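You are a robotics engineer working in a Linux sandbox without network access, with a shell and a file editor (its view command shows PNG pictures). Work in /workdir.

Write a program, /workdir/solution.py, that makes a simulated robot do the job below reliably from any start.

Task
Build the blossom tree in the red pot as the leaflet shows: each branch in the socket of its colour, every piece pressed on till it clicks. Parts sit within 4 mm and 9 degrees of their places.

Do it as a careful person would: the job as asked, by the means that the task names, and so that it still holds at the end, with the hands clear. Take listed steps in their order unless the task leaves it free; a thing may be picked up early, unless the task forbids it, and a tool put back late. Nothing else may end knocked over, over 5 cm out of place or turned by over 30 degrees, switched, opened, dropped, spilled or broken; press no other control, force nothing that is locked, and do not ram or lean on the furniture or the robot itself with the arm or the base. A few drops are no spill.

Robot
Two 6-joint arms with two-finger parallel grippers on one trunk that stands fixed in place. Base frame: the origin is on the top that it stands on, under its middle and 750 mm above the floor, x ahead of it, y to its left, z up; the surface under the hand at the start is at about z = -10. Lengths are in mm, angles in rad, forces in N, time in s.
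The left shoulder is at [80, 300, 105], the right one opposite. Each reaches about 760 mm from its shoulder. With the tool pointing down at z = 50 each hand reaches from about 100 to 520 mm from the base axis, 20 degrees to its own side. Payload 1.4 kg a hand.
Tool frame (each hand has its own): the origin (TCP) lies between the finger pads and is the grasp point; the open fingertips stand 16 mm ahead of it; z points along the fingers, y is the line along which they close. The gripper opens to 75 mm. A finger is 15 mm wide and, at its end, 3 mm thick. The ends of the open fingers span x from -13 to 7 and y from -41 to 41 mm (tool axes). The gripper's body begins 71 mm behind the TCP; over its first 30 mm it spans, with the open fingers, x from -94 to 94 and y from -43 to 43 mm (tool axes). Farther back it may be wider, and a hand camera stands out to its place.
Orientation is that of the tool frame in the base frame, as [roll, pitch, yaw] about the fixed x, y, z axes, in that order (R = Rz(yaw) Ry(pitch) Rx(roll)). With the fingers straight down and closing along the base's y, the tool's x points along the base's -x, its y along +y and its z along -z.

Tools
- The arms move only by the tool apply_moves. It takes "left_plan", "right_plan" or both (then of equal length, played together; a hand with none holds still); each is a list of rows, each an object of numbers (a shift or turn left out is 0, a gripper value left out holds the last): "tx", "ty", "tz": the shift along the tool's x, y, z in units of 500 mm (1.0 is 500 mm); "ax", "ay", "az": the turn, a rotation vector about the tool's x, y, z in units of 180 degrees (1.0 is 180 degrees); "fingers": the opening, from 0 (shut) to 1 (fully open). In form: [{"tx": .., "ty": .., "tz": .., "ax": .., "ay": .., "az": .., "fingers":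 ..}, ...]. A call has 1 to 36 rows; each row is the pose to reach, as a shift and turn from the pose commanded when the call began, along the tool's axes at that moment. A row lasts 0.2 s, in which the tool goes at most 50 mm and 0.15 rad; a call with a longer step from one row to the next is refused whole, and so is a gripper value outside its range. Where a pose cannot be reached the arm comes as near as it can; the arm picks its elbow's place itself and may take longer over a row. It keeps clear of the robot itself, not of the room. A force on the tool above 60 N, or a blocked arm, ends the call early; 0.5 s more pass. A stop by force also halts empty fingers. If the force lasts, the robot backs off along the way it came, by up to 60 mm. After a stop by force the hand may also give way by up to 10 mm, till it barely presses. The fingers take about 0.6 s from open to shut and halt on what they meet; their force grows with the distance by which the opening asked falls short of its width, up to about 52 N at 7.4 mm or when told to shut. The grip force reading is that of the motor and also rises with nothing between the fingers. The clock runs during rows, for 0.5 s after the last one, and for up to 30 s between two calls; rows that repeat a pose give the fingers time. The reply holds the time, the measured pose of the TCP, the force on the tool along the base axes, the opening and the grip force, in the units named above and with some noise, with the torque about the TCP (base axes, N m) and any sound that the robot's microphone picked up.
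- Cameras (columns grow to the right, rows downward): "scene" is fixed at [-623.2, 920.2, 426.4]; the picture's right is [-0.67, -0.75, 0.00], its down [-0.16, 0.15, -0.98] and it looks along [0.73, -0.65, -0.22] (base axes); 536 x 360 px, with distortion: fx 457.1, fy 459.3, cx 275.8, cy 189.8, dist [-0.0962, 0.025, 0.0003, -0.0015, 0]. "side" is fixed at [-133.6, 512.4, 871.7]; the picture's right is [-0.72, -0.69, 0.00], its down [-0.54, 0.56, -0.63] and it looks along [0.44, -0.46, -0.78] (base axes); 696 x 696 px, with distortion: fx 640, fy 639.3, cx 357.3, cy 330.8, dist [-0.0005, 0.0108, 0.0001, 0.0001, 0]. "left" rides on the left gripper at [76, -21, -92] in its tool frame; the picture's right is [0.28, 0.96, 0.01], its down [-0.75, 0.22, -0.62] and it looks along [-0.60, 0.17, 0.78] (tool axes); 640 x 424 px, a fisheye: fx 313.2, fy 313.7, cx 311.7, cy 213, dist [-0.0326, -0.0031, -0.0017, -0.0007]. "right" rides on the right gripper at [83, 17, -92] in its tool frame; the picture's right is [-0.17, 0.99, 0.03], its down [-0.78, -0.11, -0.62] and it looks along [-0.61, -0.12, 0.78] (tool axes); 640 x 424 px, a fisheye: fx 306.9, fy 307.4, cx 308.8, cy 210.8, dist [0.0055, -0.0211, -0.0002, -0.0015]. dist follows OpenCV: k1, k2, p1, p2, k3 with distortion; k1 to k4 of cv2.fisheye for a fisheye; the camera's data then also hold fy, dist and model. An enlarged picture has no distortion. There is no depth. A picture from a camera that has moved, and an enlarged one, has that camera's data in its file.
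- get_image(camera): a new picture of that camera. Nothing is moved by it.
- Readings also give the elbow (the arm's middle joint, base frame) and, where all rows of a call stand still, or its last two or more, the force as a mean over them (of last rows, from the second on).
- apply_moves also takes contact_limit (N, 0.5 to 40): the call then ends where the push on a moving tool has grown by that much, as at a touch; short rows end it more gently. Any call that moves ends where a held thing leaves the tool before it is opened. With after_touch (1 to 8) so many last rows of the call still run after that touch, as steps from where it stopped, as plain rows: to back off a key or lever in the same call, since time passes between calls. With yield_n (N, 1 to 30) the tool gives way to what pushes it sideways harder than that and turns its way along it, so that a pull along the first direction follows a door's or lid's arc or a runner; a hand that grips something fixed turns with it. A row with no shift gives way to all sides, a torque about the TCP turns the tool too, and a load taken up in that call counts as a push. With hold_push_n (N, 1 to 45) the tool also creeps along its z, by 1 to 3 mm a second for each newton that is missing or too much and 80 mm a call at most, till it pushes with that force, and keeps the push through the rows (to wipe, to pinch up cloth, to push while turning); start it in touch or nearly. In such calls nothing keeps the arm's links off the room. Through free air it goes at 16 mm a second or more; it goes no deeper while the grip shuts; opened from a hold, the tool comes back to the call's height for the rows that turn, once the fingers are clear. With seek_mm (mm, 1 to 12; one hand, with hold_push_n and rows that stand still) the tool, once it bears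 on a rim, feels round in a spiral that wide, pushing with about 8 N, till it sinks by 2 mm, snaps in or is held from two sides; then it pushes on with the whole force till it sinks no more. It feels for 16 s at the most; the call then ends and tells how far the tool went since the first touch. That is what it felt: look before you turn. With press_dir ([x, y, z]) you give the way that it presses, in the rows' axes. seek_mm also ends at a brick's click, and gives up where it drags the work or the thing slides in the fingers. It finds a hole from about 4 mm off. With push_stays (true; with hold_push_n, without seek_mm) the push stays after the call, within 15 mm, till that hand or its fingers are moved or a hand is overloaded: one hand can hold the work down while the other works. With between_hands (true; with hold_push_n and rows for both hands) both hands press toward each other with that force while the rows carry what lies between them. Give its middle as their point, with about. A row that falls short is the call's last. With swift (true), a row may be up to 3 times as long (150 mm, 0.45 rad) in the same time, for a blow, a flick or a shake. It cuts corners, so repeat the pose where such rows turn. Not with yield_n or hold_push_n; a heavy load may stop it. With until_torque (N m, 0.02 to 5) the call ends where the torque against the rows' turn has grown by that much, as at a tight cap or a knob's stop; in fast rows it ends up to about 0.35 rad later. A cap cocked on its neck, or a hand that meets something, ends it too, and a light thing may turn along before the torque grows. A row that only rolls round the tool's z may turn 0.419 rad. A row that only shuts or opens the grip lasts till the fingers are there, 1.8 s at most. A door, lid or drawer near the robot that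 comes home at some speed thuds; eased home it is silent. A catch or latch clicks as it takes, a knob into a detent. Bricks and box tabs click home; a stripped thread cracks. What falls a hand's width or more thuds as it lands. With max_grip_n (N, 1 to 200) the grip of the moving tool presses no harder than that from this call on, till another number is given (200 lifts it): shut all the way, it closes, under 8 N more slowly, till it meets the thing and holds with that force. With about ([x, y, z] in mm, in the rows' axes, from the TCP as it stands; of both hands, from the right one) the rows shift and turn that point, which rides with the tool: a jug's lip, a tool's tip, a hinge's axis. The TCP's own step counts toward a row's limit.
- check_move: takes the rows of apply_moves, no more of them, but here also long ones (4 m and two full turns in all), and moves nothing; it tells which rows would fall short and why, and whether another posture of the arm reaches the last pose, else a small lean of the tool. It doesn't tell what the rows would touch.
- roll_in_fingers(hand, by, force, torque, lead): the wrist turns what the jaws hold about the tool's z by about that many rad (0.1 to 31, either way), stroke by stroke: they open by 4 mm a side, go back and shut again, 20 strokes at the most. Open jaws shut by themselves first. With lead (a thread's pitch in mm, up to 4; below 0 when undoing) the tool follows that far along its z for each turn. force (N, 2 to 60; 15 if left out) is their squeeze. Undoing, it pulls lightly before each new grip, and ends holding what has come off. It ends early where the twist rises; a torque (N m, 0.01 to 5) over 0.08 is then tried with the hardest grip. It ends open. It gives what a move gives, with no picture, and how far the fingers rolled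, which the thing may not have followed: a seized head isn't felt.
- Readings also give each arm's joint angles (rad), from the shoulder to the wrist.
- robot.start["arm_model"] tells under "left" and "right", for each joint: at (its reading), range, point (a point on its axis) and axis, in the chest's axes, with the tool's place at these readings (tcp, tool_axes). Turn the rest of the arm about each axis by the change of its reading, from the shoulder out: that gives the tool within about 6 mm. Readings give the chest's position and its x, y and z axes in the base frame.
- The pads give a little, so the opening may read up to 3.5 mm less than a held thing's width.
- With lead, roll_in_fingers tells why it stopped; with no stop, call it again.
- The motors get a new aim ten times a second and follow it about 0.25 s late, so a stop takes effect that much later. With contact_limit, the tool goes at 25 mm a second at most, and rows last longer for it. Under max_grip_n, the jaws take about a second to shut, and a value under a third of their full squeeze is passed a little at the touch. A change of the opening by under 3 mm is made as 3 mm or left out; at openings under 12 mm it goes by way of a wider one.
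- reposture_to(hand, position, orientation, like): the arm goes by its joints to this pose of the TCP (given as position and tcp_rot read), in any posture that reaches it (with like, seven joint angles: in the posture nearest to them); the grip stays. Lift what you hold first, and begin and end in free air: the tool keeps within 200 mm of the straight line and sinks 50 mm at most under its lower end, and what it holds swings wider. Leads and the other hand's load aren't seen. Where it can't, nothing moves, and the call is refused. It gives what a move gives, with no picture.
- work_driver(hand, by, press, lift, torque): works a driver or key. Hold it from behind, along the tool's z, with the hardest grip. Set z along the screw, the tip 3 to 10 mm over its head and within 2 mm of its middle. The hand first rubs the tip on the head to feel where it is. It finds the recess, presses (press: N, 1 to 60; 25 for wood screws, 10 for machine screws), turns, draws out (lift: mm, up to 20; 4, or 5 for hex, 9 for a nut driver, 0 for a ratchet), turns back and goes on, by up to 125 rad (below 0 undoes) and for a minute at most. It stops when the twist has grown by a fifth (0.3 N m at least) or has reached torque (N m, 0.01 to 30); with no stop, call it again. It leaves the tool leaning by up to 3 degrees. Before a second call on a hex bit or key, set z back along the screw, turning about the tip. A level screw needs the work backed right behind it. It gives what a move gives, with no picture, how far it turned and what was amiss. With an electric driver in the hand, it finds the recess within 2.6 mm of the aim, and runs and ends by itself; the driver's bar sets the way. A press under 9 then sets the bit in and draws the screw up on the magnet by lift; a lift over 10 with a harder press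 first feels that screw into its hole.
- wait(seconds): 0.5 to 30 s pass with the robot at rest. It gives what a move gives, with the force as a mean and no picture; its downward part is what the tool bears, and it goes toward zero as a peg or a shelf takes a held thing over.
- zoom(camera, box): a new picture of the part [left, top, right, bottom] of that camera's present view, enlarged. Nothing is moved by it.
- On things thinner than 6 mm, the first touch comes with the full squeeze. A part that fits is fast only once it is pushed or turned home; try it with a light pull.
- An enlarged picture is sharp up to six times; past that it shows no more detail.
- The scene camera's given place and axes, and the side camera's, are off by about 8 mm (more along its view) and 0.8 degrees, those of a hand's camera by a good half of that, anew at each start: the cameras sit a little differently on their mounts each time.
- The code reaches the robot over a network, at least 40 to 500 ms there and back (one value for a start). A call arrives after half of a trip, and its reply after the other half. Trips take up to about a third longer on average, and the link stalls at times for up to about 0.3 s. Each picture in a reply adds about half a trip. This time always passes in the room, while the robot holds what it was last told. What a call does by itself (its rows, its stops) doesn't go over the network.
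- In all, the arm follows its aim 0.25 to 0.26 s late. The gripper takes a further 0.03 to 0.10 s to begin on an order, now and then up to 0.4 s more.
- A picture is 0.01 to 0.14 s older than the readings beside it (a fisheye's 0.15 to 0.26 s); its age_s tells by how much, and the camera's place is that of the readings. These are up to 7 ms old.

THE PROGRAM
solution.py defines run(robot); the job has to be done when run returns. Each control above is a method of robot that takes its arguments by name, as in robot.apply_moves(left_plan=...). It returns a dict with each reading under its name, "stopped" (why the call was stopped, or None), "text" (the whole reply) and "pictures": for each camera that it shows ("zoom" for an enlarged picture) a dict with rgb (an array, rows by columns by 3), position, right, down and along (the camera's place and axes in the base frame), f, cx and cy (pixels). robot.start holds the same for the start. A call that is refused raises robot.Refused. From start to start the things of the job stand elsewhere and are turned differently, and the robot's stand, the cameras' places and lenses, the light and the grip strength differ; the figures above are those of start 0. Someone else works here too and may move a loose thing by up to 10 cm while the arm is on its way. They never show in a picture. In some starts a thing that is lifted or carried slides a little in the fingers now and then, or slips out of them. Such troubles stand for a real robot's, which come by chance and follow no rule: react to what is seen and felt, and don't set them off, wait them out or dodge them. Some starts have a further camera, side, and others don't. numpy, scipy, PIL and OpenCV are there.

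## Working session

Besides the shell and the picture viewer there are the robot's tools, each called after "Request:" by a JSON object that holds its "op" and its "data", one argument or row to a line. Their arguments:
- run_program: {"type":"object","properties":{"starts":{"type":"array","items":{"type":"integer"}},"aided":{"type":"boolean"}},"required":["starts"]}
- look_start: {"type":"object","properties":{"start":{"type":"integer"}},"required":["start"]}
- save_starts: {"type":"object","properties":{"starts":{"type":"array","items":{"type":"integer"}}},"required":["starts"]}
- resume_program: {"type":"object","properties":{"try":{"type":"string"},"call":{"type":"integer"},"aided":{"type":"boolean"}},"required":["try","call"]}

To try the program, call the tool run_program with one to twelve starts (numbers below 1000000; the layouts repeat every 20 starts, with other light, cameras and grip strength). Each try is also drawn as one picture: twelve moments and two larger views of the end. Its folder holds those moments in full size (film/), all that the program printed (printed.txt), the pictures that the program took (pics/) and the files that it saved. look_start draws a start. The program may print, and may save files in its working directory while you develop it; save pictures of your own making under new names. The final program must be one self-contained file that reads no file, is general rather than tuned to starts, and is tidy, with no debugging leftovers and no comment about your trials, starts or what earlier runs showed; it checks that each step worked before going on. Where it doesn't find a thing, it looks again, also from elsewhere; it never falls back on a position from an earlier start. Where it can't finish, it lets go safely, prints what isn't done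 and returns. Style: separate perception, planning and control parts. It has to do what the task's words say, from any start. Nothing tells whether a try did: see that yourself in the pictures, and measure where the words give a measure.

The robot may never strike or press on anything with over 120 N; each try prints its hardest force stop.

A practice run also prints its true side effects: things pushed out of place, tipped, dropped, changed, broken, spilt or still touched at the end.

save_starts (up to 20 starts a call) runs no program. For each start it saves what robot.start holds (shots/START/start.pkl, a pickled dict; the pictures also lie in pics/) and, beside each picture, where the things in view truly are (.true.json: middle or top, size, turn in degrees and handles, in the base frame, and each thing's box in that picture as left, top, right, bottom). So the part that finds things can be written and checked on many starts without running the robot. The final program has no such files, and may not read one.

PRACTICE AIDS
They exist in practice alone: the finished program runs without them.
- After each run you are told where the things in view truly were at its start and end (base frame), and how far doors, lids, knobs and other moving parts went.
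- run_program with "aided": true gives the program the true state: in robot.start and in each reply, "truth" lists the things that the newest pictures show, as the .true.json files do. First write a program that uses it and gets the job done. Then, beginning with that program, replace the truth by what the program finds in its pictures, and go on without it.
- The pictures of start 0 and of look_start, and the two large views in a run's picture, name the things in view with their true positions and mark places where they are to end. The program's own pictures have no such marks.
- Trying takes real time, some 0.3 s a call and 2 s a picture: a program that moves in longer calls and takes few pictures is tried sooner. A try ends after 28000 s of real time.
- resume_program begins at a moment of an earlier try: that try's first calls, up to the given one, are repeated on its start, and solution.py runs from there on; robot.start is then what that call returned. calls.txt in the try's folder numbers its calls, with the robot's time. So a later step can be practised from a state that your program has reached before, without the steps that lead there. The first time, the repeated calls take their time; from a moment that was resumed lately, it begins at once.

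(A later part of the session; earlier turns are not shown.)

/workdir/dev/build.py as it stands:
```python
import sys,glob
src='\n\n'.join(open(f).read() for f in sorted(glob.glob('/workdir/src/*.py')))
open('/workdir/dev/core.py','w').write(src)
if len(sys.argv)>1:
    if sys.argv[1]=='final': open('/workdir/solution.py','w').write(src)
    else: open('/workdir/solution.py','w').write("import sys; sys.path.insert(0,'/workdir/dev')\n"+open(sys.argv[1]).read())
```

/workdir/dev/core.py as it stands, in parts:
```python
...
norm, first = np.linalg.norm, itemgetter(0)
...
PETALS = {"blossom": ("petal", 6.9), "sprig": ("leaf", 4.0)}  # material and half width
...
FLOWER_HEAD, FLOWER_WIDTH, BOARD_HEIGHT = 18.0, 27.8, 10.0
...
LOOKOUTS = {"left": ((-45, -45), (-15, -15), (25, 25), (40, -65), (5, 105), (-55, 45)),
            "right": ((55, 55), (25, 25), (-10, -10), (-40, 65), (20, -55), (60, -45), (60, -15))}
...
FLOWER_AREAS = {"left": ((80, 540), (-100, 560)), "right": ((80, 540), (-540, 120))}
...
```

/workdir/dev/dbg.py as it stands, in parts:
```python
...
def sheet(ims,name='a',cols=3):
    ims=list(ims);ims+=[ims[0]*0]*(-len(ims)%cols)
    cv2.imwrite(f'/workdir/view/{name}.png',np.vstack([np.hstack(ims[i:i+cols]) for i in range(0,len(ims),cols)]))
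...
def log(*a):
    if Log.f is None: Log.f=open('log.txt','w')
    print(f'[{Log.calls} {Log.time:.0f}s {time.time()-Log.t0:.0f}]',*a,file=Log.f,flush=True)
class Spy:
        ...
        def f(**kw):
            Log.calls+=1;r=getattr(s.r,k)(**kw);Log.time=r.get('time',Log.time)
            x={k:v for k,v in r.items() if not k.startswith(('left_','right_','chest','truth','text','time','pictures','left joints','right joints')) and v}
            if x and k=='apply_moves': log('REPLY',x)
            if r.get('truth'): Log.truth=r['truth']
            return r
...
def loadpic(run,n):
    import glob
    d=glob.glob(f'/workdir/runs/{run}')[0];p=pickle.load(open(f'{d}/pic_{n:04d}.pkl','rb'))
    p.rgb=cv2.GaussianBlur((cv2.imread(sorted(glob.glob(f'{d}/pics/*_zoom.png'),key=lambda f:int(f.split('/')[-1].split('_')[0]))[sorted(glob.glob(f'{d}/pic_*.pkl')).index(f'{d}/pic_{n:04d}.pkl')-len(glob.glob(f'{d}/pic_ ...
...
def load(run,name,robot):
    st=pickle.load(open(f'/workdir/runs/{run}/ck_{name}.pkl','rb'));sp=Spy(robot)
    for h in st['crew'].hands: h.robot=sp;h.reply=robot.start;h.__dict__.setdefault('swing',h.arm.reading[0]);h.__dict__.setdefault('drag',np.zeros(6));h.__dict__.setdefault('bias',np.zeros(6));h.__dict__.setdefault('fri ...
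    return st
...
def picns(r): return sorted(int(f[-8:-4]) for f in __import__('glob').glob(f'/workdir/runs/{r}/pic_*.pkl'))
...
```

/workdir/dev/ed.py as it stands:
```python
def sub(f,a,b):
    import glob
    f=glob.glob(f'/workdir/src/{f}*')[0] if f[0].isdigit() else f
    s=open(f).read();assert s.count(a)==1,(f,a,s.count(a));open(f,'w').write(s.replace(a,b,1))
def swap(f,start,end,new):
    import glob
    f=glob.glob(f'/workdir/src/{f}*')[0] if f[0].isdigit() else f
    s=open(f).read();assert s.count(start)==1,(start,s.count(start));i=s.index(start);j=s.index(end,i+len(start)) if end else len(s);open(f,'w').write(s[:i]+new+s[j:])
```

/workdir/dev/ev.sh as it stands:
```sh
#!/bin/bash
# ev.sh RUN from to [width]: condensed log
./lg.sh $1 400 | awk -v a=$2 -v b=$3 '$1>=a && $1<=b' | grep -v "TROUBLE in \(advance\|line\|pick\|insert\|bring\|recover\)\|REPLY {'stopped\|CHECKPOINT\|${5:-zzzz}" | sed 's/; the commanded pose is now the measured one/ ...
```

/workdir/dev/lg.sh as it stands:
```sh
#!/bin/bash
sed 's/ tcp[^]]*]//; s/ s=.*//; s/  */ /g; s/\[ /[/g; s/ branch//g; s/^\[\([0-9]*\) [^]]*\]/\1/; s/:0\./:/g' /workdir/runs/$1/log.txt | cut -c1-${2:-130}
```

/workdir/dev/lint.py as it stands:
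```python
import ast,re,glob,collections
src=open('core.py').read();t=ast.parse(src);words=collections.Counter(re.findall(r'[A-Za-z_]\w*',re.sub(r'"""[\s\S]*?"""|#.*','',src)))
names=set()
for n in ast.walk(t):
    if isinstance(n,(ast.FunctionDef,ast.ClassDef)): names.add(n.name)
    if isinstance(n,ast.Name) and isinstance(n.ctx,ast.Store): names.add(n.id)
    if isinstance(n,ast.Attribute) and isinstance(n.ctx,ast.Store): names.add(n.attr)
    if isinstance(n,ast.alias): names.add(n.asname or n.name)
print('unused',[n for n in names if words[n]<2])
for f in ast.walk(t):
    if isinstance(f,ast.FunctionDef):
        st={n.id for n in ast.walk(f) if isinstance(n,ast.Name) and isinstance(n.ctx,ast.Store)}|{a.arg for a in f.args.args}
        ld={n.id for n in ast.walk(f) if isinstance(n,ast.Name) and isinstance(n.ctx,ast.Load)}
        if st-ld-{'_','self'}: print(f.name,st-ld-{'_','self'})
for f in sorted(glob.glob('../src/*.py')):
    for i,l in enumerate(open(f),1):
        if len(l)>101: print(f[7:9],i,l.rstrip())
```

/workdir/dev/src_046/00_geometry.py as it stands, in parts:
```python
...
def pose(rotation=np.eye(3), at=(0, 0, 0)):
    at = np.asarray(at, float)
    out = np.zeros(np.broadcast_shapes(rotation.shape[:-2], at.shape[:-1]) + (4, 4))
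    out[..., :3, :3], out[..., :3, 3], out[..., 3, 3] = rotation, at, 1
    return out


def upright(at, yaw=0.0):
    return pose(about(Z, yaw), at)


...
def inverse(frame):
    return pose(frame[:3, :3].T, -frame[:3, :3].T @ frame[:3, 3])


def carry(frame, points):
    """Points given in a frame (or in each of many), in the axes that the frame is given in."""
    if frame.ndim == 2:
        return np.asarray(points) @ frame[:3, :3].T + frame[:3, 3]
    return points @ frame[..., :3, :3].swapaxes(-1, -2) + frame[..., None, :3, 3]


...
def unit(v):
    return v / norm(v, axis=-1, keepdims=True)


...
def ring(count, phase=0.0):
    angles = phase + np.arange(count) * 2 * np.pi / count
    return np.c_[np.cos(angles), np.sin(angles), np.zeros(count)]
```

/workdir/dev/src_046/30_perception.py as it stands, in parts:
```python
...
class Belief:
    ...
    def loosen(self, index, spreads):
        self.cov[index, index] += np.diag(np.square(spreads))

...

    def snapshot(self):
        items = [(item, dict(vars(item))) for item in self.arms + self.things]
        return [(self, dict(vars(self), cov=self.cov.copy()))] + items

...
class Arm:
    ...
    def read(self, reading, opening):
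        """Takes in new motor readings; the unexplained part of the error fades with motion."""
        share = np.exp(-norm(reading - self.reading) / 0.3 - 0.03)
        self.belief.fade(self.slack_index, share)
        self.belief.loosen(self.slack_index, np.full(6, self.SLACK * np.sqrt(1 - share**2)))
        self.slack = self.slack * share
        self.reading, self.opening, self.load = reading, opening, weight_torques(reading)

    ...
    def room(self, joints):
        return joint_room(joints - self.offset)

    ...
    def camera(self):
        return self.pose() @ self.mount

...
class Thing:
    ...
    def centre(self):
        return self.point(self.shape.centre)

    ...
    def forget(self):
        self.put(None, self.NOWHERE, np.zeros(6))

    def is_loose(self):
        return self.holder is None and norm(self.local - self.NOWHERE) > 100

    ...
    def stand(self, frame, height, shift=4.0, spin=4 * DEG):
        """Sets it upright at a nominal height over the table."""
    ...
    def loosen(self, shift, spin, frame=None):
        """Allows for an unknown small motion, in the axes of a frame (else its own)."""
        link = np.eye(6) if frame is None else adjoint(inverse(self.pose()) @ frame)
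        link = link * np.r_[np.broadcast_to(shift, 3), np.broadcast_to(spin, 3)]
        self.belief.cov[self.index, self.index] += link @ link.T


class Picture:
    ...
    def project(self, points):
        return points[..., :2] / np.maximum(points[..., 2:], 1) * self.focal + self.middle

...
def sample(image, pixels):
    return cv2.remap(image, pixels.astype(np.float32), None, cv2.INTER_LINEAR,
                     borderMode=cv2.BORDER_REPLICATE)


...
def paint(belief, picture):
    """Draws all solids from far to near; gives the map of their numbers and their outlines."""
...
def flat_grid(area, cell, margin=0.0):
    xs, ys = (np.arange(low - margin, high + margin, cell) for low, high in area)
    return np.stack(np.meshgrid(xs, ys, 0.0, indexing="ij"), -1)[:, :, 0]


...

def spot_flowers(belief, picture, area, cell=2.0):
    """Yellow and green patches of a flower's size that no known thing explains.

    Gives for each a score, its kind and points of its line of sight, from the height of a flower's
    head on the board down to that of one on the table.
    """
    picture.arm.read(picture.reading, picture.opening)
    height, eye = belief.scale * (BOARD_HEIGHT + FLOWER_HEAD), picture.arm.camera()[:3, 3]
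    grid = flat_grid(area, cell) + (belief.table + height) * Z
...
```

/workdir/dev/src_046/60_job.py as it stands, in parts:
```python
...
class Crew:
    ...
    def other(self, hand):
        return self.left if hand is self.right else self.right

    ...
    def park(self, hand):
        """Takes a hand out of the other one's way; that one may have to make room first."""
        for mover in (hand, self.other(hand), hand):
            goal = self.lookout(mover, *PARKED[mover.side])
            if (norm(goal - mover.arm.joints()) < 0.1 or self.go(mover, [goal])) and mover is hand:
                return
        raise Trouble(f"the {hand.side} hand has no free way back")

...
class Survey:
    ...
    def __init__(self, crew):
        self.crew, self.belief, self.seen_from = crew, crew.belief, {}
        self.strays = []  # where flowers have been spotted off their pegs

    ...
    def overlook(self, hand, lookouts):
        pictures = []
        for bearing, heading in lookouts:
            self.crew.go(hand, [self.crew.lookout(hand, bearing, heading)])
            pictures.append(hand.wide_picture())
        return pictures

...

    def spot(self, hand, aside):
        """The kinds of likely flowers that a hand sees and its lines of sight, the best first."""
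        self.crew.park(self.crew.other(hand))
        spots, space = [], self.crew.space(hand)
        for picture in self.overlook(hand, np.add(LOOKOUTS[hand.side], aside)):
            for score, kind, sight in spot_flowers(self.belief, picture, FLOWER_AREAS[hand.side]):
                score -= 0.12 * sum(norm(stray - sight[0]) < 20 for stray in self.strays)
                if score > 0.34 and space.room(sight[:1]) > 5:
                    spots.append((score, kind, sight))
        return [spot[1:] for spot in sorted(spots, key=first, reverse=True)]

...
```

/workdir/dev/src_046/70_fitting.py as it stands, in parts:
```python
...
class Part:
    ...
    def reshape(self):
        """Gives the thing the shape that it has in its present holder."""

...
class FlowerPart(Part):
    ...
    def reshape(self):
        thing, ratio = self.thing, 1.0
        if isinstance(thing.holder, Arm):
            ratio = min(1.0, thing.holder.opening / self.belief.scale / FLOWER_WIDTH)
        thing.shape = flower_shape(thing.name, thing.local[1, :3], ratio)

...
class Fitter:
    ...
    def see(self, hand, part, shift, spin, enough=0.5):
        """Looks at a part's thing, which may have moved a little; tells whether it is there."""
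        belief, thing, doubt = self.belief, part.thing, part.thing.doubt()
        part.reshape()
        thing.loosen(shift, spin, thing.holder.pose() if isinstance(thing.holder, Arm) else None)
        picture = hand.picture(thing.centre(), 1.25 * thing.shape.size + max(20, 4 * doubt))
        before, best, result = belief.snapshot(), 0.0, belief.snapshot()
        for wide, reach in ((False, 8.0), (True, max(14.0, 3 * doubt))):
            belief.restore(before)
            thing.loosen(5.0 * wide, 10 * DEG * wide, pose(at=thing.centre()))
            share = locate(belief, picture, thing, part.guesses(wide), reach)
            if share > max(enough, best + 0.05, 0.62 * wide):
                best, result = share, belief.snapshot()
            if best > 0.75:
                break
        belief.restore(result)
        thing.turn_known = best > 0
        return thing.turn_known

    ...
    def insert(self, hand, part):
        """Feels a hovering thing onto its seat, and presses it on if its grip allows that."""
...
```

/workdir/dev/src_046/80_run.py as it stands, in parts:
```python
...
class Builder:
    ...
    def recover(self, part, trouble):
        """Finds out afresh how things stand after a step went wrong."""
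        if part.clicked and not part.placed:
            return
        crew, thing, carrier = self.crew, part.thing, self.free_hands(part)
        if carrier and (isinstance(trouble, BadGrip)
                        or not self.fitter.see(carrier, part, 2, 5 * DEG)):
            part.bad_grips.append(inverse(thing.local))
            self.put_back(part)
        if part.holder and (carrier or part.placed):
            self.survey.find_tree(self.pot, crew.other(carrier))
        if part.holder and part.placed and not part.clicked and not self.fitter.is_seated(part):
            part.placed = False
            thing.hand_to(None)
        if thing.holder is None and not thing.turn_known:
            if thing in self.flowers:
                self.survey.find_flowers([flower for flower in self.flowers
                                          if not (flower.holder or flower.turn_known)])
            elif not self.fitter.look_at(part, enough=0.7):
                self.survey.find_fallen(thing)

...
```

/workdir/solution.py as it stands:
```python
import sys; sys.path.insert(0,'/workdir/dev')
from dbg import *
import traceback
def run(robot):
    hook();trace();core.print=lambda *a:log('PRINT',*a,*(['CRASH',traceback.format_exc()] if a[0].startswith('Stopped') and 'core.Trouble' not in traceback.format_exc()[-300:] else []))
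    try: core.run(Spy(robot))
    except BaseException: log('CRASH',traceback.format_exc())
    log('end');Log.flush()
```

```bash
cd /workdir/dev; grep "find_flowers" ../runs/046_start7[01]/log.txt | cut -c1-80 | head -4; cat > q.py <<'EOF'
from dbg import *
ims=[]
for run,rngs,at in (('046_start70',((326,382),(821,876)),[302,-343,18]),('046_start71',((818,833),(1009,1063)),[406,-137,16])):
  for a,b in rngs:
    for n in picns(run):
        if a<=n<=b:
            p=loadpic(run,n);B=p.arm.belief
            S=spot_flowers(B,p,FLOWER_AREAS[p.arm.side]);u=p.project(carry(inverse(p.arm.camera()),np.array(at,float)))
            vis=(u>0).all() and (u<p.size).all()
            S=[(round(float(s),2),k[0],w[0][:2].round()) for s,k,w in S if norm(w[0][:2]-at[:2])<30 or norm(w[0][:2]-[269,-100])<30]
            if vis or S: print(run[-2:],n,p.arm.side[0],vis,*[f'{s}{k}{w}' for s,k,w in S])
            if vis and a>820: ims.append(cv2.resize(np.clip(cv2.getRectSubPix(p.rgb,(240,240),tuple(u)),0,255).astype(np.uint8)[...,::-1],(240,240)))
sheet(ims,cols=6)
EOF
rm -f ../view/a.png; python3 q.py
```

```text
../runs/046_start70/log.txt:[81 164s 203] find_flowers 14/14
../runs/046_start70/log.txt:[381 823s 1034] find_flowers 12/12
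../runs/046_start70/log.txt:[817 1781s 2056] find_flowers 1/1
../runs/046_start70/log.txt:[876 1919s 2156] find_flowers 0/1
70 330 r True 0.27b[ 304. -354.] 0.21s[ 298. -338.] 0.21s[ 298. -336.] 0.21s[ 300. -340.] 0.21s[ 300. -338.] 0.21s[ 300. -336.] 0.21s[ 300. -334.] 0.21s[ 302. -342.] 0.21s[ 302. -340.] 0.21s[ 302. -338.] 0.21s[ 302. -336.] 0.21s[ 302. -334.] 0.21s[ 302. -332.] 0.21s[ 304. -342.] 0.21s[ 304. -340.] 0.21s[ 304. -338.] 0.21s[ 304. -336.] 0.21s[ 304. -334.] 0.21s[ 304. -332.] 0.21s[ 304. -330.] 0.21s[ 306. -342.] 0.21s[ 306. -340.] 0.21s[ 306. -338.] 0.21s[ 306. -336.] 0.21s[ 306. -334.] 0.21s[ 306. -332.] 0.21s[ 306. -330.] 0.21s[ 308. -342.] 0.21s[ 308. -340.] 0.21s[ 308. -338.] 0.21s[ 308. -336.] 0.21s[ 308. -334.] 0.21s[ 308. -332.] 0.21s[ 308. -330.] 0.21s[ 310. -340.] 0.21s[ 310. -338.] 0.21s[ 310. -336.] 0.21s[ 310. -334.] 0.21s[ 310. -332.] 0.21s[ 310. -330.] 0.21s[ 312. -338.] 0.21s[ 312. -336.] 0.21s[ 312. -334.] 0.21s[ 312. -332.]
70 332 r True 0.3b[ 302. -354.]
70 334 r True
70 336 r True
70 338 r True
70 340 r True 0.22b[ 300. -350.] 0.27s[ 296. -334.] 0.27s[ 296. -332.] 0.27s[ 298. -334.] 0.27s[ 298. -332.] 0.27s[ 298. -330.] 0.27s[ 300. -334.] 0.27s[ 300. -332.] 0.27s[ 300. -330.] 0.27s[ 300. -328.] 0.27s[ 302. -334.] 0.27s[ 302. -332.] 0.27s[ 302. -330.] 0.27s[ 302. -328.] 0.27s[ 302. -326.] 0.27s[ 304. -332.] 0.27s[ 304. -330.] 0.27s[ 304. -328.] 0.27s[ 304. -326.] 0.27s[ 306. -330.] 0.27s[ 306. -328.]
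70 343 l True 0.33b[ 264. -100.]
70 349 l True
70 358 r True 0.3b[ 304. -356.] 0.24s[ 298. -340.] 0.24s[ 298. -338.] 0.24s[ 298. -336.] 0.24s[ 300. -342.] 0.24s[ 300. -340.] 0.24s[ 300. -338.] 0.24s[ 300. -336.] 0.24s[ 300. -334.] 0.24s[ 302. -344.] 0.24s[ 302. -342.] 0.24s[ 302. -340.] 0.24s[ 302. -338.] 0.24s[ 302. -336.] 0.24s[ 302. -334.] 0.24s[ 302. -332.] 0.24s[ 304. -344.] 0.24s[ 304. -342.] 0.24s[ 304. -340.] 0.24s[ 304. -338.] 0.24s[ 304. -336.] 0.24s[ 304. -334.] 0.24s[ 304. -332.] 0.24s[ 304. -330.] 0.24s[ 306. -344.] 0.24s[ 306. -342.] 0.24s[ 306. -340.] 0.24s[ 306. -338.] 0.24s[ 306. -336.] 0.24s[ 306. -334.] 0.24s[ 306. -332.] 0.24s[ 306. -330.] 0.24s[ 308. -344.] 0.24s[ 308. -342.] 0.24s[ 308. -340.] 0.24s[ 308. -338.] 0.24s[ 308. -336.] 0.24s[ 308. -334.] 0.24s[ 308. -332.] 0.24s[ 308. -330.] 0.24s[ 310. -344.] 0.24s[ 310. -342.] 0.24s[ 310. -340.] 0.24s[ 310. -338.] 0.24s[ 310. -336.] 0.24s[ 310. -334.] 0.24s[ 310. -332.] 0.24s[ 310. -330.] 0.24s[ 312. -342.] 0.24s[ 312. -340.] 0.24s[ 312. -338.] 0.24s[ 312. -336.] 0.24s[ 312. -334.] 0.24s[ 312. -332.] 0.24s[ 314. -340.] 0.24s[ 314. -338.] 0.24s[ 314. -336.] 0.24s[ 314. -334.]
70 360 r True 0.32b[ 304. -354.]
70 362 r True
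70 364 r True 0.23s[ 302. -336.] 0.23s[ 302. -334.] 0.23s[ 304. -338.] 0.23s[ 304. -336.] 0.23s[ 304. -334.] 0.23s[ 304. -332.] 0.23s[ 306. -340.] 0.23s[ 306. -338.] 0.23s[ 306. -336.] 0.23s[ 306. -334.] 0.23s[ 306. -332.] 0.23s[ 306. -330.] 0.23s[ 308. -340.] 0.23s[ 308. -338.] 0.23s[ 308. -336.] 0.23s[ 308. -334.] 0.23s[ 308. -332.] 0.23s[ 308. -330.] 0.23s[ 308. -328.] 0.23s[ 310. -340.] 0.23s[ 310. -338.] 0.23s[ 310. -336.] 0.23s[ 310. -334.] 0.23s[ 310. -332.] 0.23s[ 310. -330.] 0.23s[ 310. -328.] 0.23s[ 312. -340.] 0.23s[ 312. -338.] 0.23s[ 312. -336.] 0.23s[ 312. -334.] 0.23s[ 312. -332.] 0.23s[ 312. -330.] 0.23s[ 312. -328.] 0.23s[ 314. -338.] 0.23s[ 314. -336.] 0.23s[ 314. -334.] 0.23s[ 314. -332.] 0.23s[ 314. -330.] 0.23s[ 314. -328.] 0.23s[ 316. -336.] 0.23s[ 316. -334.] 0.23s[ 316. -332.] 0.23s[ 316. -330.]
70 366 r True 0.27b[ 302. -350.] 0.21s[ 298. -332.] 0.21s[ 300. -332.] 0.21s[ 300. -330.] 0.21s[ 302. -332.] 0.21s[ 302. -330.] 0.21s[ 302. -328.] 0.21s[ 304. -332.] 0.21s[ 304. -330.] 0.21s[ 304. -328.] 0.21s[ 304. -326.] 0.21s[ 306. -332.] 0.21s[ 306. -330.] 0.21s[ 306. -328.] 0.21s[ 306. -326.] 0.21s[ 308. -332.] 0.21s[ 308. -330.] 0.21s[ 308. -328.] 0.21s[ 308. -326.] 0.21s[ 310. -330.] 0.21s[ 310. -328.] 0.21s[ 310. -326.]
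70 368 r True 0.28b[ 302. -352.] 0.23s[ 296. -332.] 0.23s[ 298. -334.] 0.23s[ 298. -332.] 0.23s[ 298. -330.] 0.23s[ 300. -334.] 0.23s[ 300. -332.] 0.23s[ 300. -330.]
70 371 l False 0.53b[ 268. -100.]
70 825 r True 0.27b[ 304. -354.] 0.21s[ 300. -338.] 0.21s[ 300. -336.] 0.21s[ 302. -340.] 0.21s[ 302. -338.] 0.21s[ 302. -336.] 0.21s[ 302. -334.] 0.21s[ 304. -342.] 0.21s[ 304. -340.] 0.21s[ 304. -338.] 0.21s[ 304. -336.] 0.21s[ 304. -334.] 0.21s[ 304. -332.] 0.21s[ 306. -342.] 0.21s[ 306. -340.] 0.21s[ 306. -338.] 0.21s[ 306. -336.] 0.21s[ 306. -334.] 0.21s[ 306. -332.] 0.21s[ 306. -330.] 0.21s[ 308. -342.] 0.21s[ 308. -340.] 0.21s[ 308. -338.] 0.21s[ 308. -336.] 0.21s[ 308. -334.] 0.21s[ 308. -332.] 0.21s[ 308. -330.] 0.21s[ 310. -342.] 0.21s[ 310. -340.] 0.21s[ 310. -338.] 0.21s[ 310. -336.] 0.21s[ 310. -334.] 0.21s[ 310. -332.] 0.21s[ 310. -330.] 0.21s[ 312. -340.] 0.21s[ 312. -338.] 0.21s[ 312. -336.] 0.21s[ 312. -334.] 0.21s[ 312. -332.] 0.21s[ 312. -330.] 0.21s[ 314. -338.] 0.21s[ 314. -336.] 0.21s[ 314. -334.] 0.21s[ 314. -332.]
70 827 r True 0.31b[ 304. -354.]
70 829 r True
70 831 r True
70 833 r True
70 835 r True 0.24s[ 296. -332.] 0.24s[ 296. -330.] 0.24s[ 298. -332.] 0.24s[ 298. -330.] 0.24s[ 298. -328.] 0.24s[ 300. -332.] 0.24s[ 300. -330.] 0.24s[ 300. -328.] 0.24s[ 300. -326.] 0.24s[ 302. -332.] 0.24s[ 302. -330.] 0.24s[ 302. -328.] 0.24s[ 302. -326.] 0.24s[ 302. -324.] 0.24s[ 304. -332.] 0.24s[ 304. -330.] 0.24s[ 304. -328.] 0.24s[ 304. -326.] 0.24s[ 304. -324.] 0.24s[ 306. -330.] 0.24s[ 306. -328.] 0.24s[ 306. -326.] 0.24s[ 306. -324.] 0.24s[ 308. -328.] 0.24s[ 308. -326.] 0.24s[ 308. -324.]
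70 838 l True 0.33b[ 266. -100.]
70 844 l True
70 853 r True 0.29b[ 304. -354.] 0.23s[ 300. -340.] 0.23s[ 300. -338.] 0.23s[ 300. -336.] 0.23s[ 302. -342.] 0.23s[ 302. -340.] 0.23s[ 302. -338.] 0.23s[ 302. -336.] 0.23s[ 302. -334.] 0.23s[ 304. -344.] 0.23s[ 304. -342.] 0.23s[ 304. -340.] 0.23s[ 304. -338.] 0.23s[ 304. -336.] 0.23s[ 304. -334.] 0.23s[ 304. -332.] 0.23s[ 306. -344.] 0.23s[ 306. -342.] 0.23s[ 306. -340.] 0.23s[ 306. -338.] 0.23s[ 306. -336.] 0.23s[ 306. -334.] 0.23s[ 306. -332.] 0.23s[ 306. -330.] 0.23s[ 308. -344.] 0.23s[ 308. -342.] 0.23s[ 308. -340.] 0.23s[ 308. -338.] 0.23s[ 308. -336.] 0.23s[ 308. -334.] 0.23s[ 308. -332.] 0.23s[ 308. -330.] 0.23s[ 310. -344.] 0.23s[ 310. -342.] 0.23s[ 310. -340.] 0.23s[ 310. -338.] 0.23s[ 310. -336.] 0.23s[ 310. -334.] 0.23s[ 310. -332.] 0.23s[ 310. -330.] 0.23s[ 312. -342.] 0.23s[ 312. -340.] 0.23s[ 312. -338.] 0.23s[ 312. -336.] 0.23s[ 312. -334.] 0.23s[ 312. -332.] 0.23s[ 312. -330.] 0.23s[ 314. -340.] 0.23s[ 314. -338.] 0.23s[ 314. -336.] 0.23s[ 314. -334.] 0.23s[ 314. -332.]
70 855 r True 0.32b[ 304. -352.]
70 857 r True
70 859 r True 0.2b[ 304. -350.] 0.23s[ 304. -336.] 0.23s[ 304. -334.] 0.23s[ 304. -332.] 0.23s[ 304. -330.] 0.23s[ 306. -338.] 0.23s[ 306. -336.] 0.23s[ 306. -334.] 0.23s[ 306. -332.] 0.23s[ 306. -330.] 0.23s[ 306. -328.] 0.23s[ 308. -338.] 0.23s[ 308. -336.] 0.23s[ 308. -334.] 0.23s[ 308. -332.] 0.23s[ 308. -330.] 0.23s[ 308. -328.] 0.23s[ 308. -326.] 0.23s[ 310. -338.] 0.23s[ 310. -336.] 0.23s[ 310. -334.] 0.23s[ 310. -332.] 0.23s[ 310. -330.] 0.23s[ 310. -328.] 0.23s[ 310. -326.] 0.23s[ 312. -338.] 0.23s[ 312. -336.] 0.23s[ 312. -334.] 0.23s[ 312. -332.] 0.23s[ 312. -330.] 0.23s[ 312. -328.] 0.23s[ 312. -326.] 0.23s[ 314. -338.] 0.23s[ 314. -336.] 0.23s[ 314. -334.] 0.23s[ 314. -332.] 0.23s[ 314.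 -330.] 0.23s[ 314. -328.] 0.23s[ 314. -326.] 0.23s[ 316. -336.] 0.23s[ 316. -334.] 0.23s[ 316. -332.] 0.23s[ 316. -330.] 0.23s[ 316. -328.] 0.23s[ 318. -334.] 0.23s[ 318. -332.] 0.23s[ 318. -330.]
70 861 r True 0.26b[ 302. -350.] 0.23s[ 304. -332.] 0.23s[ 304. -330.] 0.23s[ 304. -328.] 0.23s[ 304. -326.] 0.23s[ 306. -332.] 0.23s[ 306. -330.] 0.23s[ 306. -328.] 0.23s[ 306. -326.] 0.23s[ 306. -324.] 0.23s[ 308. -332.] 0.23s[ 308. -330.] 0.23s[ 308. -328.] 0.23s[ 308. -326.] 0.23s[ 308. -324.] 0.23s[ 310. -330.] 0.23s[ 310. -328.] 0.23s[ 310. -326.] 0.23s[ 310. -324.] 0.23s[ 312. -328.] 0.23s[ 312. -326.] 0.23s[ 312. -324.]
70 863 r True 0.29b[ 304. -352.] 0.23s[ 298. -332.] 0.23s[ 300. -332.] 0.23s[ 300. -330.]
70 866 l False 0.56b[ 268. -100.]
71 821 r True 0.33b[ 394. -140.]
71 823 r True 0.38b[ 394. -142.]
71 827 r True
71 829 r True 0.38b[ 396. -136.]
71 831 r True 0.36b[ 394. -138.]
71 833 r True
71 1011 r True 0.39b[ 394. -140.]
71 1013 r True 0.38b[ 394. -142.]
71 1017 r True
71 1019 r True 0.43b[ 392. -138.]
71 1021 r True 0.4b[ 392. -138.]
71 1023 r True
71 1027 l True
71 1028 l True
71 1032 l True
71 1039 r True 0.38b[ 392. -140.]
71 1041 r True 0.36b[ 394. -142.]
71 1045 r True
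71 1049 r True 0.42b[ 392. -138.]
71 1051 r True 0.41b[ 392. -140.]
71 1054 l True
71 1060 l True
```

View /workdir/view/a.png

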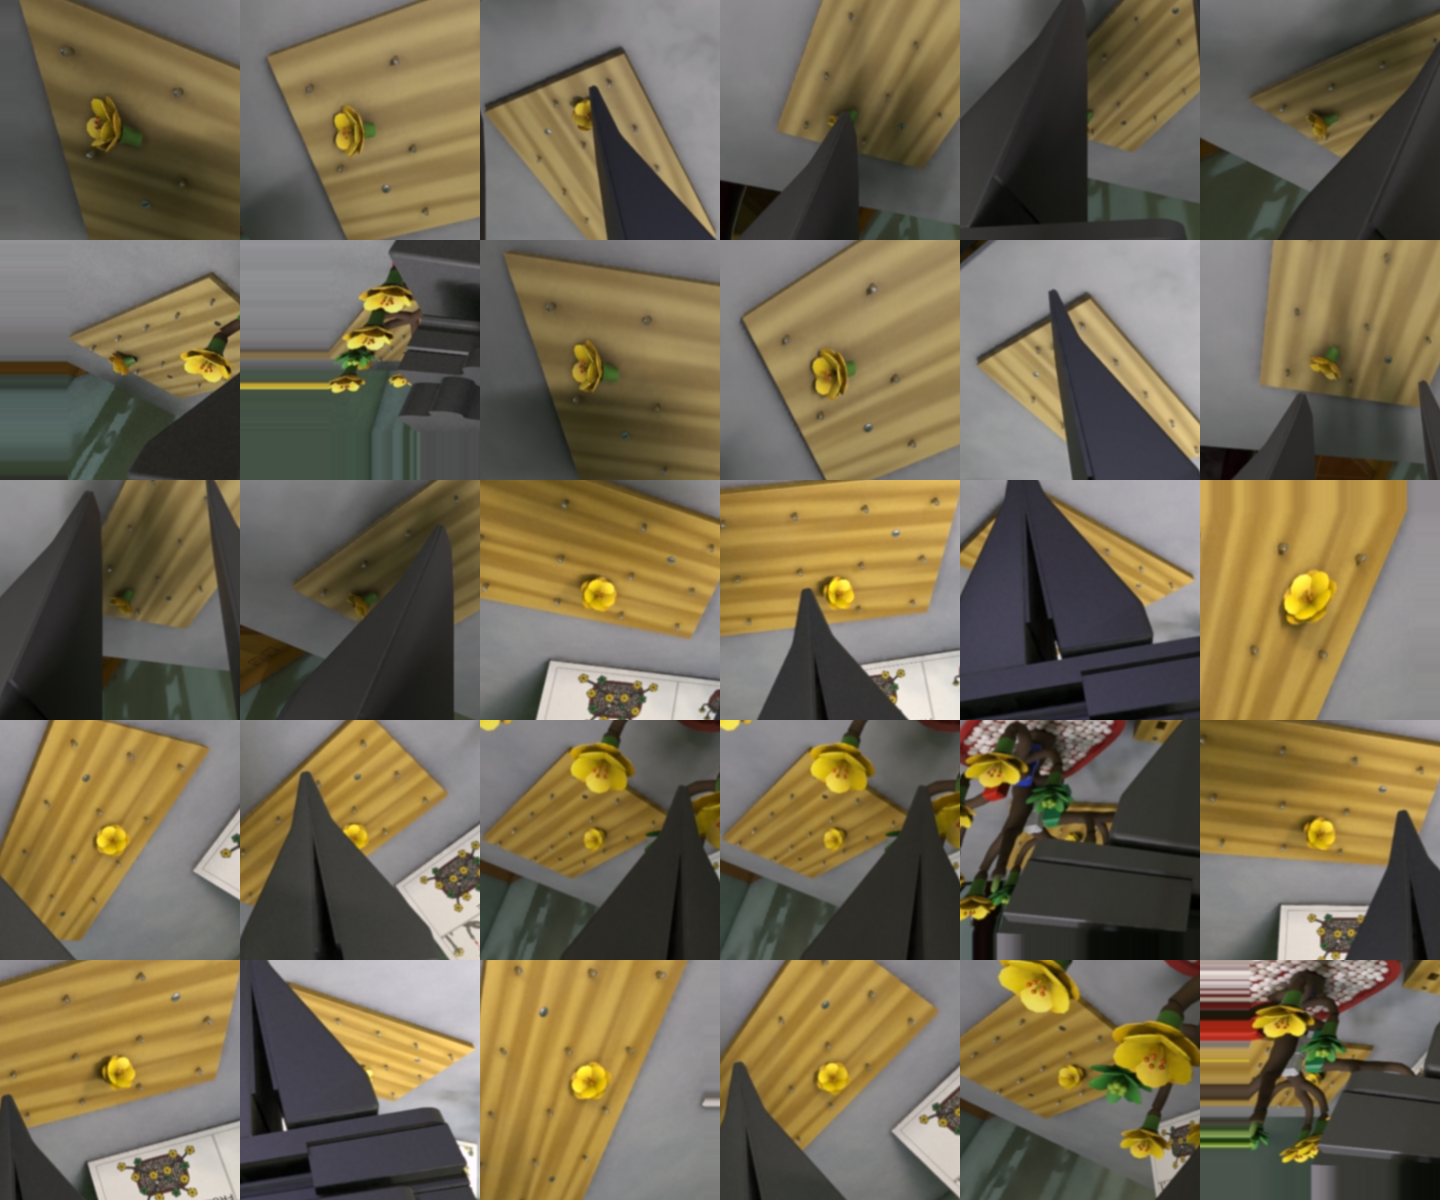

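```bash
cd /workdir/dev; cat > q.py <<'EOF'
from dbg import *
import glob,re
E=[]
for d in sorted(glob.glob('/workdir/runs/04[56]_start*')):
    run=d.split('/')[-1];ns=picns(run);L=open(d+'/log.txt').read();used=set(map(int,re.findall(r'(?:see|locate) (\d+) ',L)));k=0
    for end,N in re.findall(r'\[(\d+) [^]]*\] find_flowers \d+/(\d+)',L)[:3]:
        seq=[]
        for n in ns[::-1]:
            if n>int(end): continue
            if n in used: break
            seq.insert(0,n)
        P=[loadpic(run,n) for n in seq[:13]]
        for Q in (P[:7],P[7:13]):
            if not Q: continue
            B=Q[-1].arm.belief
            for p in Q: p.arm=Q[-1].arm;p.rgb=p.rgb.astype(np.float16)
            cnt={k:sum(t.name==k and t.holder is None and not t.is_loose() for t in B.things) for k in PETALS}
            pickle.dump((f'{run[2]}_{run[9:]}@{end}{Q[0].arm.side[0]}',B,Q,cnt),open(f'/tmp/ep{len(E):02d}.pkl','wb'));E.append(1)
print(len(E),Q and Q[0].size,P[0].size,P[0].focal)
EOF
python3 q.py; cat > spot.py <<'EOF'
from dbg import *
import glob,sys
def spots(belief,pictures,area,V,cell=2.0):
    offsets=cell/belief.scale*np.moveaxis(np.mgrid[-15:16,-15:16],0,-1)
    def mean(im,radius,at=(0,0)):
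        inside=np.float32(norm(offsets-at,axis=2)<radius);return cv2.filter2D(im,-1,inside/inside.sum())
    grids=flat_grid(area,cell)+(belief.table+belief.scale*np.array([28,21,14]))[:,None,None,None]*Z
    total=np.zeros((2,*grids.shape[:3]));seen=np.full(grids.shape[:3],.3)
    for p in pictures:
        p.arm.read(p.reading,p.opening);cam=p.arm.camera();free=cv2.erode(np.float32(paint(belief,p)[0]<0),np.ones((5,5)),borderValue=0)
        for i,g in enumerate(grids):
            px=p.project(carry(inverse(cam),g));w=(mean(sample(free,px),15)>.9)*unit(cam[:3,3]-g)[...,2]**2;r,gr,b=cv2.split(sample(p.rgb,px));seen[i]+=w
            if V==0: T=[gr-b-3*np.maximum(gr-r,0),np.minimum(2*(gr-r),gr-b)];c=25
            if V==1: T=[(gr-b-3*np.maximum(gr-r,0))/(b+15),np.minimum(2*(gr-r),gr-b)/(b+15)];c=.5
            if V==2: T=[(gr-b-3*np.maximum(gr-r,0)-np.maximum(r-gr,0))/(b+25),np.minimum(2*(gr-r),gr-b)/(b+25)];c=.5
            if V==3: T=[(gr-1.5*b-3*np.maximum(gr-r,0)-np.maximum(r-gr,0))/(b+25),np.minimum(2*(gr-r),gr-b)/(b+25)];c=.3
            for k,t in enumerate(T):
                t=np.maximum(t,0);m=mean(t,13);a=np.sort([mean(t,5,23*at[:2]) for at in ring(10)],0)
                total[k,i]+=w*np.maximum((m-a[-4:].mean(0))/(m+c),0)
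    out={}
    for kind,s in zip(PETALS,total/seen):
        lv,s=s.argmax(0),s.max(0);out[kind]=[]
        for _ in range(12):
            pk=np.unravel_index(s.argmax(),s.shape);at=grids[lv[pk]][pk];out[kind].append((s[pk],at));s[norm((grids[0]-at)[...,:2],axis=2)<24]=0
    return out
def job(f):
    name,B,P,cnt=pickle.load(open(f,'rb'));R=[]
    for p in P: p.rgb=p.rgb.astype(np.float32)
    for V in range(4):
        S=spots(B,P,FLOWER_AREAS[P[0].arm.side],V);R.append([[S[k][cnt[k]-1][0] if cnt[k] and name[-1]=='r' else 1,S[k][cnt[k]][0]] for k in PETALS])
    return name,np.array(R).reshape(4,4)
if __name__=='__main__':
    from multiprocessing import Pool
    cv2.setNumThreads(1);N,R=zip(*Pool(2).map(job,sorted(glob.glob('/tmp/ep*.pkl'))));R=np.array(R)
    for V in range(4):
        for j,t in enumerate(('bl true','bl false','sp true','sp false')):
            o=np.argsort(R[:,V,j]*(1 if j%2==0 else -1))[:4];print(V,t,' '.join(f'{N[i]}:{R[i,V,j]:.2f}' for i in o))
EOF
timeout 550 python3 spot.py
```

```text
42 [] [640 640] [349. 349.]
0 bl true 6_70@817r:0.23 6_70@381r:0.24 5_2@80r:0.26 6_67@81r:0.28
0 bl false 5_7@329l:0.53 5_5@330l:0.41 6_75@631r:0.37 6_75@80r:0.36
0 sp true 5_5@330r:0.14 5_7@329r:0.23 6_71@81r:0.48 5_4@81r:0.49
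0 sp false 5_52@306r:0.33 5_52@399r:0.33 6_73@81r:0.27 5_5@81r:0.26
1 bl true 5_5@330r:0.40 5_5@81r:0.41 5_2@80r:0.42 6_71@896r:0.42
1 bl false 5_7@329l:0.48 5_3@80r:0.37 5_5@330l:0.36 6_75@80r:0.35
1 sp true 5_7@329r:0.14 5_5@330r:0.14 6_71@81r:0.44 5_4@81r:0.46
1 sp false 5_52@306r:0.37 5_52@399r:0.37 6_71@81r:0.27 5_5@81r:0.24
2 bl true 6_70@817r:0.35 6_70@381r:0.35 5_2@80r:0.37 5_5@81r:0.43
2 bl false 5_7@329l:0.41 6_71@81r:0.30 5_1@80r:0.29 5_7@81r:0.27
2 sp true 5_7@329r:0.12 5_5@330r:0.13 6_71@81r:0.41 5_4@81r:0.43
2 sp false 5_52@306r:0.32 5_52@399r:0.32 5_5@81r:0.22 6_71@81r:0.20
3 bl true 5_2@80r:0.50 6_71@81r:0.51 6_70@381r:0.53 6_70@817r:0.54
3 bl false 5_7@329l:0.40 5_1@80r:0.37 5_52@399r:0.36 6_75@631r:0.35
3 sp true 5_5@330r:0.17 5_7@329r:0.18 6_71@81r:0.49 5_4@81r:0.53
3 sp false 5_52@306r:0.44 5_52@399r:0.44 5_5@81r:0.29 5_3@80r:0.27
```

```bash
cd /workdir/dev; cat > q.py <<'EOF'
from ed import *
swap('30','def spot_flowers',None,'''def disc_mean(image, radius, at=(0, 0)):
    """The mean over a disc at an offset from each cell."""
    disc = np.float32(norm(np.moveaxis(np.mgrid[-16:17, -16:17], 0, -1) - at, axis=2) < radius)
    return cv2.filter2D(image, -1, disc / disc.sum())


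def flower_scores(rgb, per_mm):
    """For each kind, how much a flower's colour stands out around each cell of a top view."""
    red, green, blue = cv2.split(rgb)
    tints = {"blossom": green - 1.5 * blue - np.maximum(3 * (green - red), red - green),
             "sprig": np.minimum(2 * (green - red), green - blue)}
    scores = []
    for kind in PETALS:
        tint = np.maximum(tints[kind], 0) / (blue + 25)
        middle = disc_mean(tint, 13 * per_mm)
        around = np.sort([disc_mean(tint, 5 * per_mm, 23 * per_mm * at[:2]) for at in ring(10)], 0)
        scores.append(np.maximum(middle - around[-4:].mean(0), 0) / (middle + 0.3))
    return np.array(scores)


def spot_flowers(belief, pictures, area, cell=2.0, count=14):
    """Patches like a flower's head that no known thing explains: score, kind and middle."""
    heights = belief.table + belief.scale * (BOARD_HEIGHT + FLOWER_HEAD - np.array([0, 7, 14]))
    grids, per_mm = flat_grid(area, cell) + heights[:, None, None, None] * Z, belief.scale / cell
    total, seen = np.zeros((len(PETALS), *grids.shape[:3])), np.full(grids.shape[:3], 0.3)
    for picture in pictures:
        picture.arm.read(picture.reading, picture.opening)
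        free = cv2.erode(np.float32(paint(belief, picture)[0] < 0), np.ones((5, 5)), borderValue=0)
        camera = picture.arm.camera()
        for level, grid in enumerate(grids):
            pixels = picture.project(carry(inverse(camera), grid))
            weight = ((disc_mean(sample(free, pixels), 15 * per_mm) > 0.9)
                      * unit(camera[:3, 3] - grid)[..., 2] ** 2)
            total[:, level] += weight * flower_scores(sample(picture.rgb, pixels), per_mm)
            seen[level] += weight
    seen[1:] *= 1.08  # most flowers stand upright on the board
    spots = []
    for kind, scores in zip(PETALS, total / seen):
        for _ in range(count):
            peak = np.unravel_index(scores.argmax(), scores.shape)
            spots.append((scores[peak], kind, grids[peak]))
            scores[:, norm((grids[0] - grids[peak])[..., :2], axis=2) < 24] = 0
    return spots
''')
swap('60','    def spot(self',None,'''    def spot(self, hand, aside, enough):
        """The kinds and the heads' places of likely flowers that a hand sees, the best first."""
        self.crew.park(self.crew.other(hand))
        pictures = self.overlook(hand, np.add(LOOKOUTS[hand.side], aside))
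        spots, space = [], self.crew.space(hand)
        for score, kind, head in spot_flowers(self.belief, pictures, FLOWER_AREAS[hand.side]):
            score *= 0.8 ** sum(norm(place - head) < 20 for place in self.missed_at)
            if score > enough and space.room(head[None]) > 1:
                spots.append((score, kind, head))
        return [spot[1:] for spot in sorted(spots, key=first, reverse=True)]

    def find_flowers(self, flowers):
        """Looks for loose flowers afresh; those that are not found stay out of the way."""
        belief, crew, missing = self.belief, self.crew, list(flowers)
        for hand in crew.hands:
            crew.park(hand)
        for flower in flowers:
            flower.forget()
        for look in ((crew.right, 0, 0.42), (crew.left, 0, 0.45),
                     (crew.right, -12, 0.2), (crew.left, 12, 0.2)):
            for kind, head in self.spot(*look) if missing else ():
                flower = next((flower for flower in missing if flower.name == kind), None)
                if flower and not belief.loose_near(head, 22):
                    ways = norm((belief.pegs - head)[:, :2], axis=1)
                    flower.stand(upright(head), BOARD_HEIGHT)
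                    if min(ways, default=0) > 10:
                        flower.local = upright(head - belief.scale * FLOWER_HEAD * Z)
                        flower.loosen([4, 4, 6], 0)
                    missing.remove(flower)
        if not len(belief.pegs):
            belief.pegs = np.reshape([f.pose()[:3, 3] for f in flowers if f.is_loose()], (-1, 3))
''')
sub('60','self.strays = []  # where flowers have been spotted off their pegs','self.missed_at = []  # where a close look did not show the flower that was expected')
sub('30','''    def snapshot(self):
        items''','''    def loose_near(self, point, radius):
        return [thing for thing in self.things
                if thing.is_loose() and norm((thing.centre() - point)[:2]) < radius]

    def snapshot(self):
        items''')
sub('70','''            if share > max(enough, best + 0.05, 0.62 * wide):''','''            mistaken = thing.is_loose() and len(belief.loose_near(thing.centre(), 12)) > 1
            if share > max(enough, best + 0.05, 0.62 * wide) and not mistaken:''')
sub('80','''            if thing in self.flowers:
''','''            if thing in self.flowers:
                self.survey.missed_at.append(thing.centre())
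''')
EOF
python3 q.py; python3 build.py; python3 lint.py; cat > q.py <<'EOF'
from dbg import *
import glob
def job(f):
    name,B,P,cnt=pickle.load(open(f,'rb'))
    if name[-1]=='l' and not len(B.pegs): return ''
    for p in P: p.rgb=p.rgb.astype(np.float32)
    t=time.time();S=sorted(spot_flowers(B,P,FLOWER_AREAS[P[0].arm.side]),key=first,reverse=True);t=time.time()-t
    S=[s for s in S if s[0]>.42];top=B.table+B.scale*28
    odd=[f'{s:.2f}{k[0]}{h.round()}' for s,k,h in S if h[2]<top-1 or (len(B.pegs) and norm((B.pegs-h)[:,:2],axis=1).min()>10)]
    return f'{name} {len(S)}/{sum(cnt.values())} {" ".join(odd)} {t:.1f}s\n' if odd or len(S)!=sum(cnt.values()) else ''
from multiprocessing import Pool
cv2.setNumThreads(1);print(''.join(Pool(2).map(job,sorted(glob.glob('/tmp/ep*.pkl')))))
EOF
python3 q.py
```

```text
unused []
5_5@330r 13/14  2.5s
5_5@330l 0/1  2.1s
5_52@306r 14/13 0.58b[ 346. -268.    8.] 0.43s[ 342. -268.   22.] 2.3s
5_52@399r 11/10 0.57b[ 348. -268.    7.] 0.43s[ 344. -266.   21.] 2.3s
5_59@541r 9/9 0.58b[ 238. -328.   21.] 2.4s
5_59@652r 7/7 0.62b[ 242. -326.   21.] 2.3s
5_62@895r 4/4 0.64b[ 358. -134.   21.] 2.3s
5_7@329r 13/14  2.3s
5_7@329l 0/1  2.1s
6_70@381r 12/12 0.52b[ 302. -350.   24.] 2.3s
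6_70@381l 0/1  2.1s
6_70@817r 1/1 0.52b[ 304. -348.   24.] 2.5s
6_70@817l 0/1  2.1s
6_71@833r 3/3 0.55b[ 394. -138.   23.] 2.3s
6_71@896r 3/3 0.56b[ 394. -138.   23.] 2.3s
6_71@896l 0/1  1.9s
6_75@631r 5/5 0.63s[ 320. -234.    9.] 2.3s
```

```bash
cd /workdir/dev; F="path\|see [0-9]\|locate"; ./ev.sh 046_start70 203 211 170 "$F"; echo; ./ev.sh 046_start73 589 630 150 "$F\|line"
```

```text
204 watch off[-0. -0. 2. -0.4 0.3 0.1]
204 insert DONE off[-0. -0. 2. -0.4 0.3 0.1] False local[51.6 0.7 -4.9 179.7 -29.5 178.4]
205 grip l F[0 1 1] op17.5 g0 off[-0. -0. -0. 0. 0. -0.]
206 REPLY {'left hand out of reach, approached as far as the arm can': 'row 7 (row 7: the arm would meet the other arm; short by 3.0 mm and 0.0 rad)'}
206 ANEW aim [-0.68 0.17 -0.03 1.46 0.51 -1.46] at [-0.66 0.15 -0.01 1.44 0.56 -1.45]
208 ANEW aim [-0.66 0.15 -0.01 1.43 0.57 -1.45] at [-0.64 0.14 -0.01 1.41 0.62 -1.43]
209 TROUBLE in release the arm fell short
209 PRINT green: the arm fell short
210 line e[5.8 6.1 -24.4] l F[-4 4 -3] op17.5 g0 off[-0. -0. -0. 0. 0. -0.]

589 push [-1. -2. 3.] 26.6 off[-1.1 0.5 -0.7 0.2 0.1 -0.1] tip [0.4 -0.5 -2. ] [-0.2 0.4 0. ] oth 1.0
590 push [-3. -5. -2.] 26.6 off[-0.7 -0.1 0.8 0.1 0. -0.4] tip [1.1 -0.3 -0.6] [-0.2 0.2 -0.2] oth 1.4
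592 watch off[0.2 -0.4 1.2 0.1 -0. 0. ]
592 insert DONE off[0.2 -0.4 1.2 0.1 -0. 0. ] False local[7.2 -0.2 22.4 179.6 -24.4 -179.9]
593 grip r F[-2 -2 -1] op41.8 g0 off[-0. 0. -0. -0. 0. -0.]
596 watch off[3.9 -3.5 2.3 0.1 0.2 1.1]
596 TROUBLE in release the bl white (left) does not sit right
596 PRINT bl white (left): the bl on the white (left) does not sit right
602 see True [345. 80. 142. -1. 0. 68.] lean 1
603 watch off[0.3 0.1 1.5 -0.3 0.1 0.1]
605 choose_press 40 right blue
609 watch off[0.1 -0.1 0.7 -0.2 -0.2 1.4]
615 watch off[0. -0.3 1.3 -0.1 0. -0.1]
620 press r [345. 79. 181. 174. 25. -133.] d [-1.3 -3. -3. ] (7, 0.08) st [0. 0.22 0.15 0.26 -0.06 -0.02]
621 push [-2. -1. 6.] 0.0 off[0. -0.3 1.3 -0.1 0. -0.1] tip [-0.9 -0. -3.2] [-0.3 0.5 0.2] oth 19.0
622 REPLY {'right hand out of reach, approached as far as the arm can': 'row 3 (row 3: the arm would meet the other arm; short by 7.0 mm and 0.017 rad
622 ANEW aim [0.93 0.63 -0.64 1.23 0.08 0.13] at [0.92 0.56 -0.69 1.15 0.1 0.13]
624 ANEW aim [0.92 0.55 -0.69 1.15 0.1 0.13] at [0.92 0.46 -0.67 1.04 0.11 0.13]
626 TROUBLE in push_home the arm fell short
626 PRINT bl white (left): the arm fell short
```

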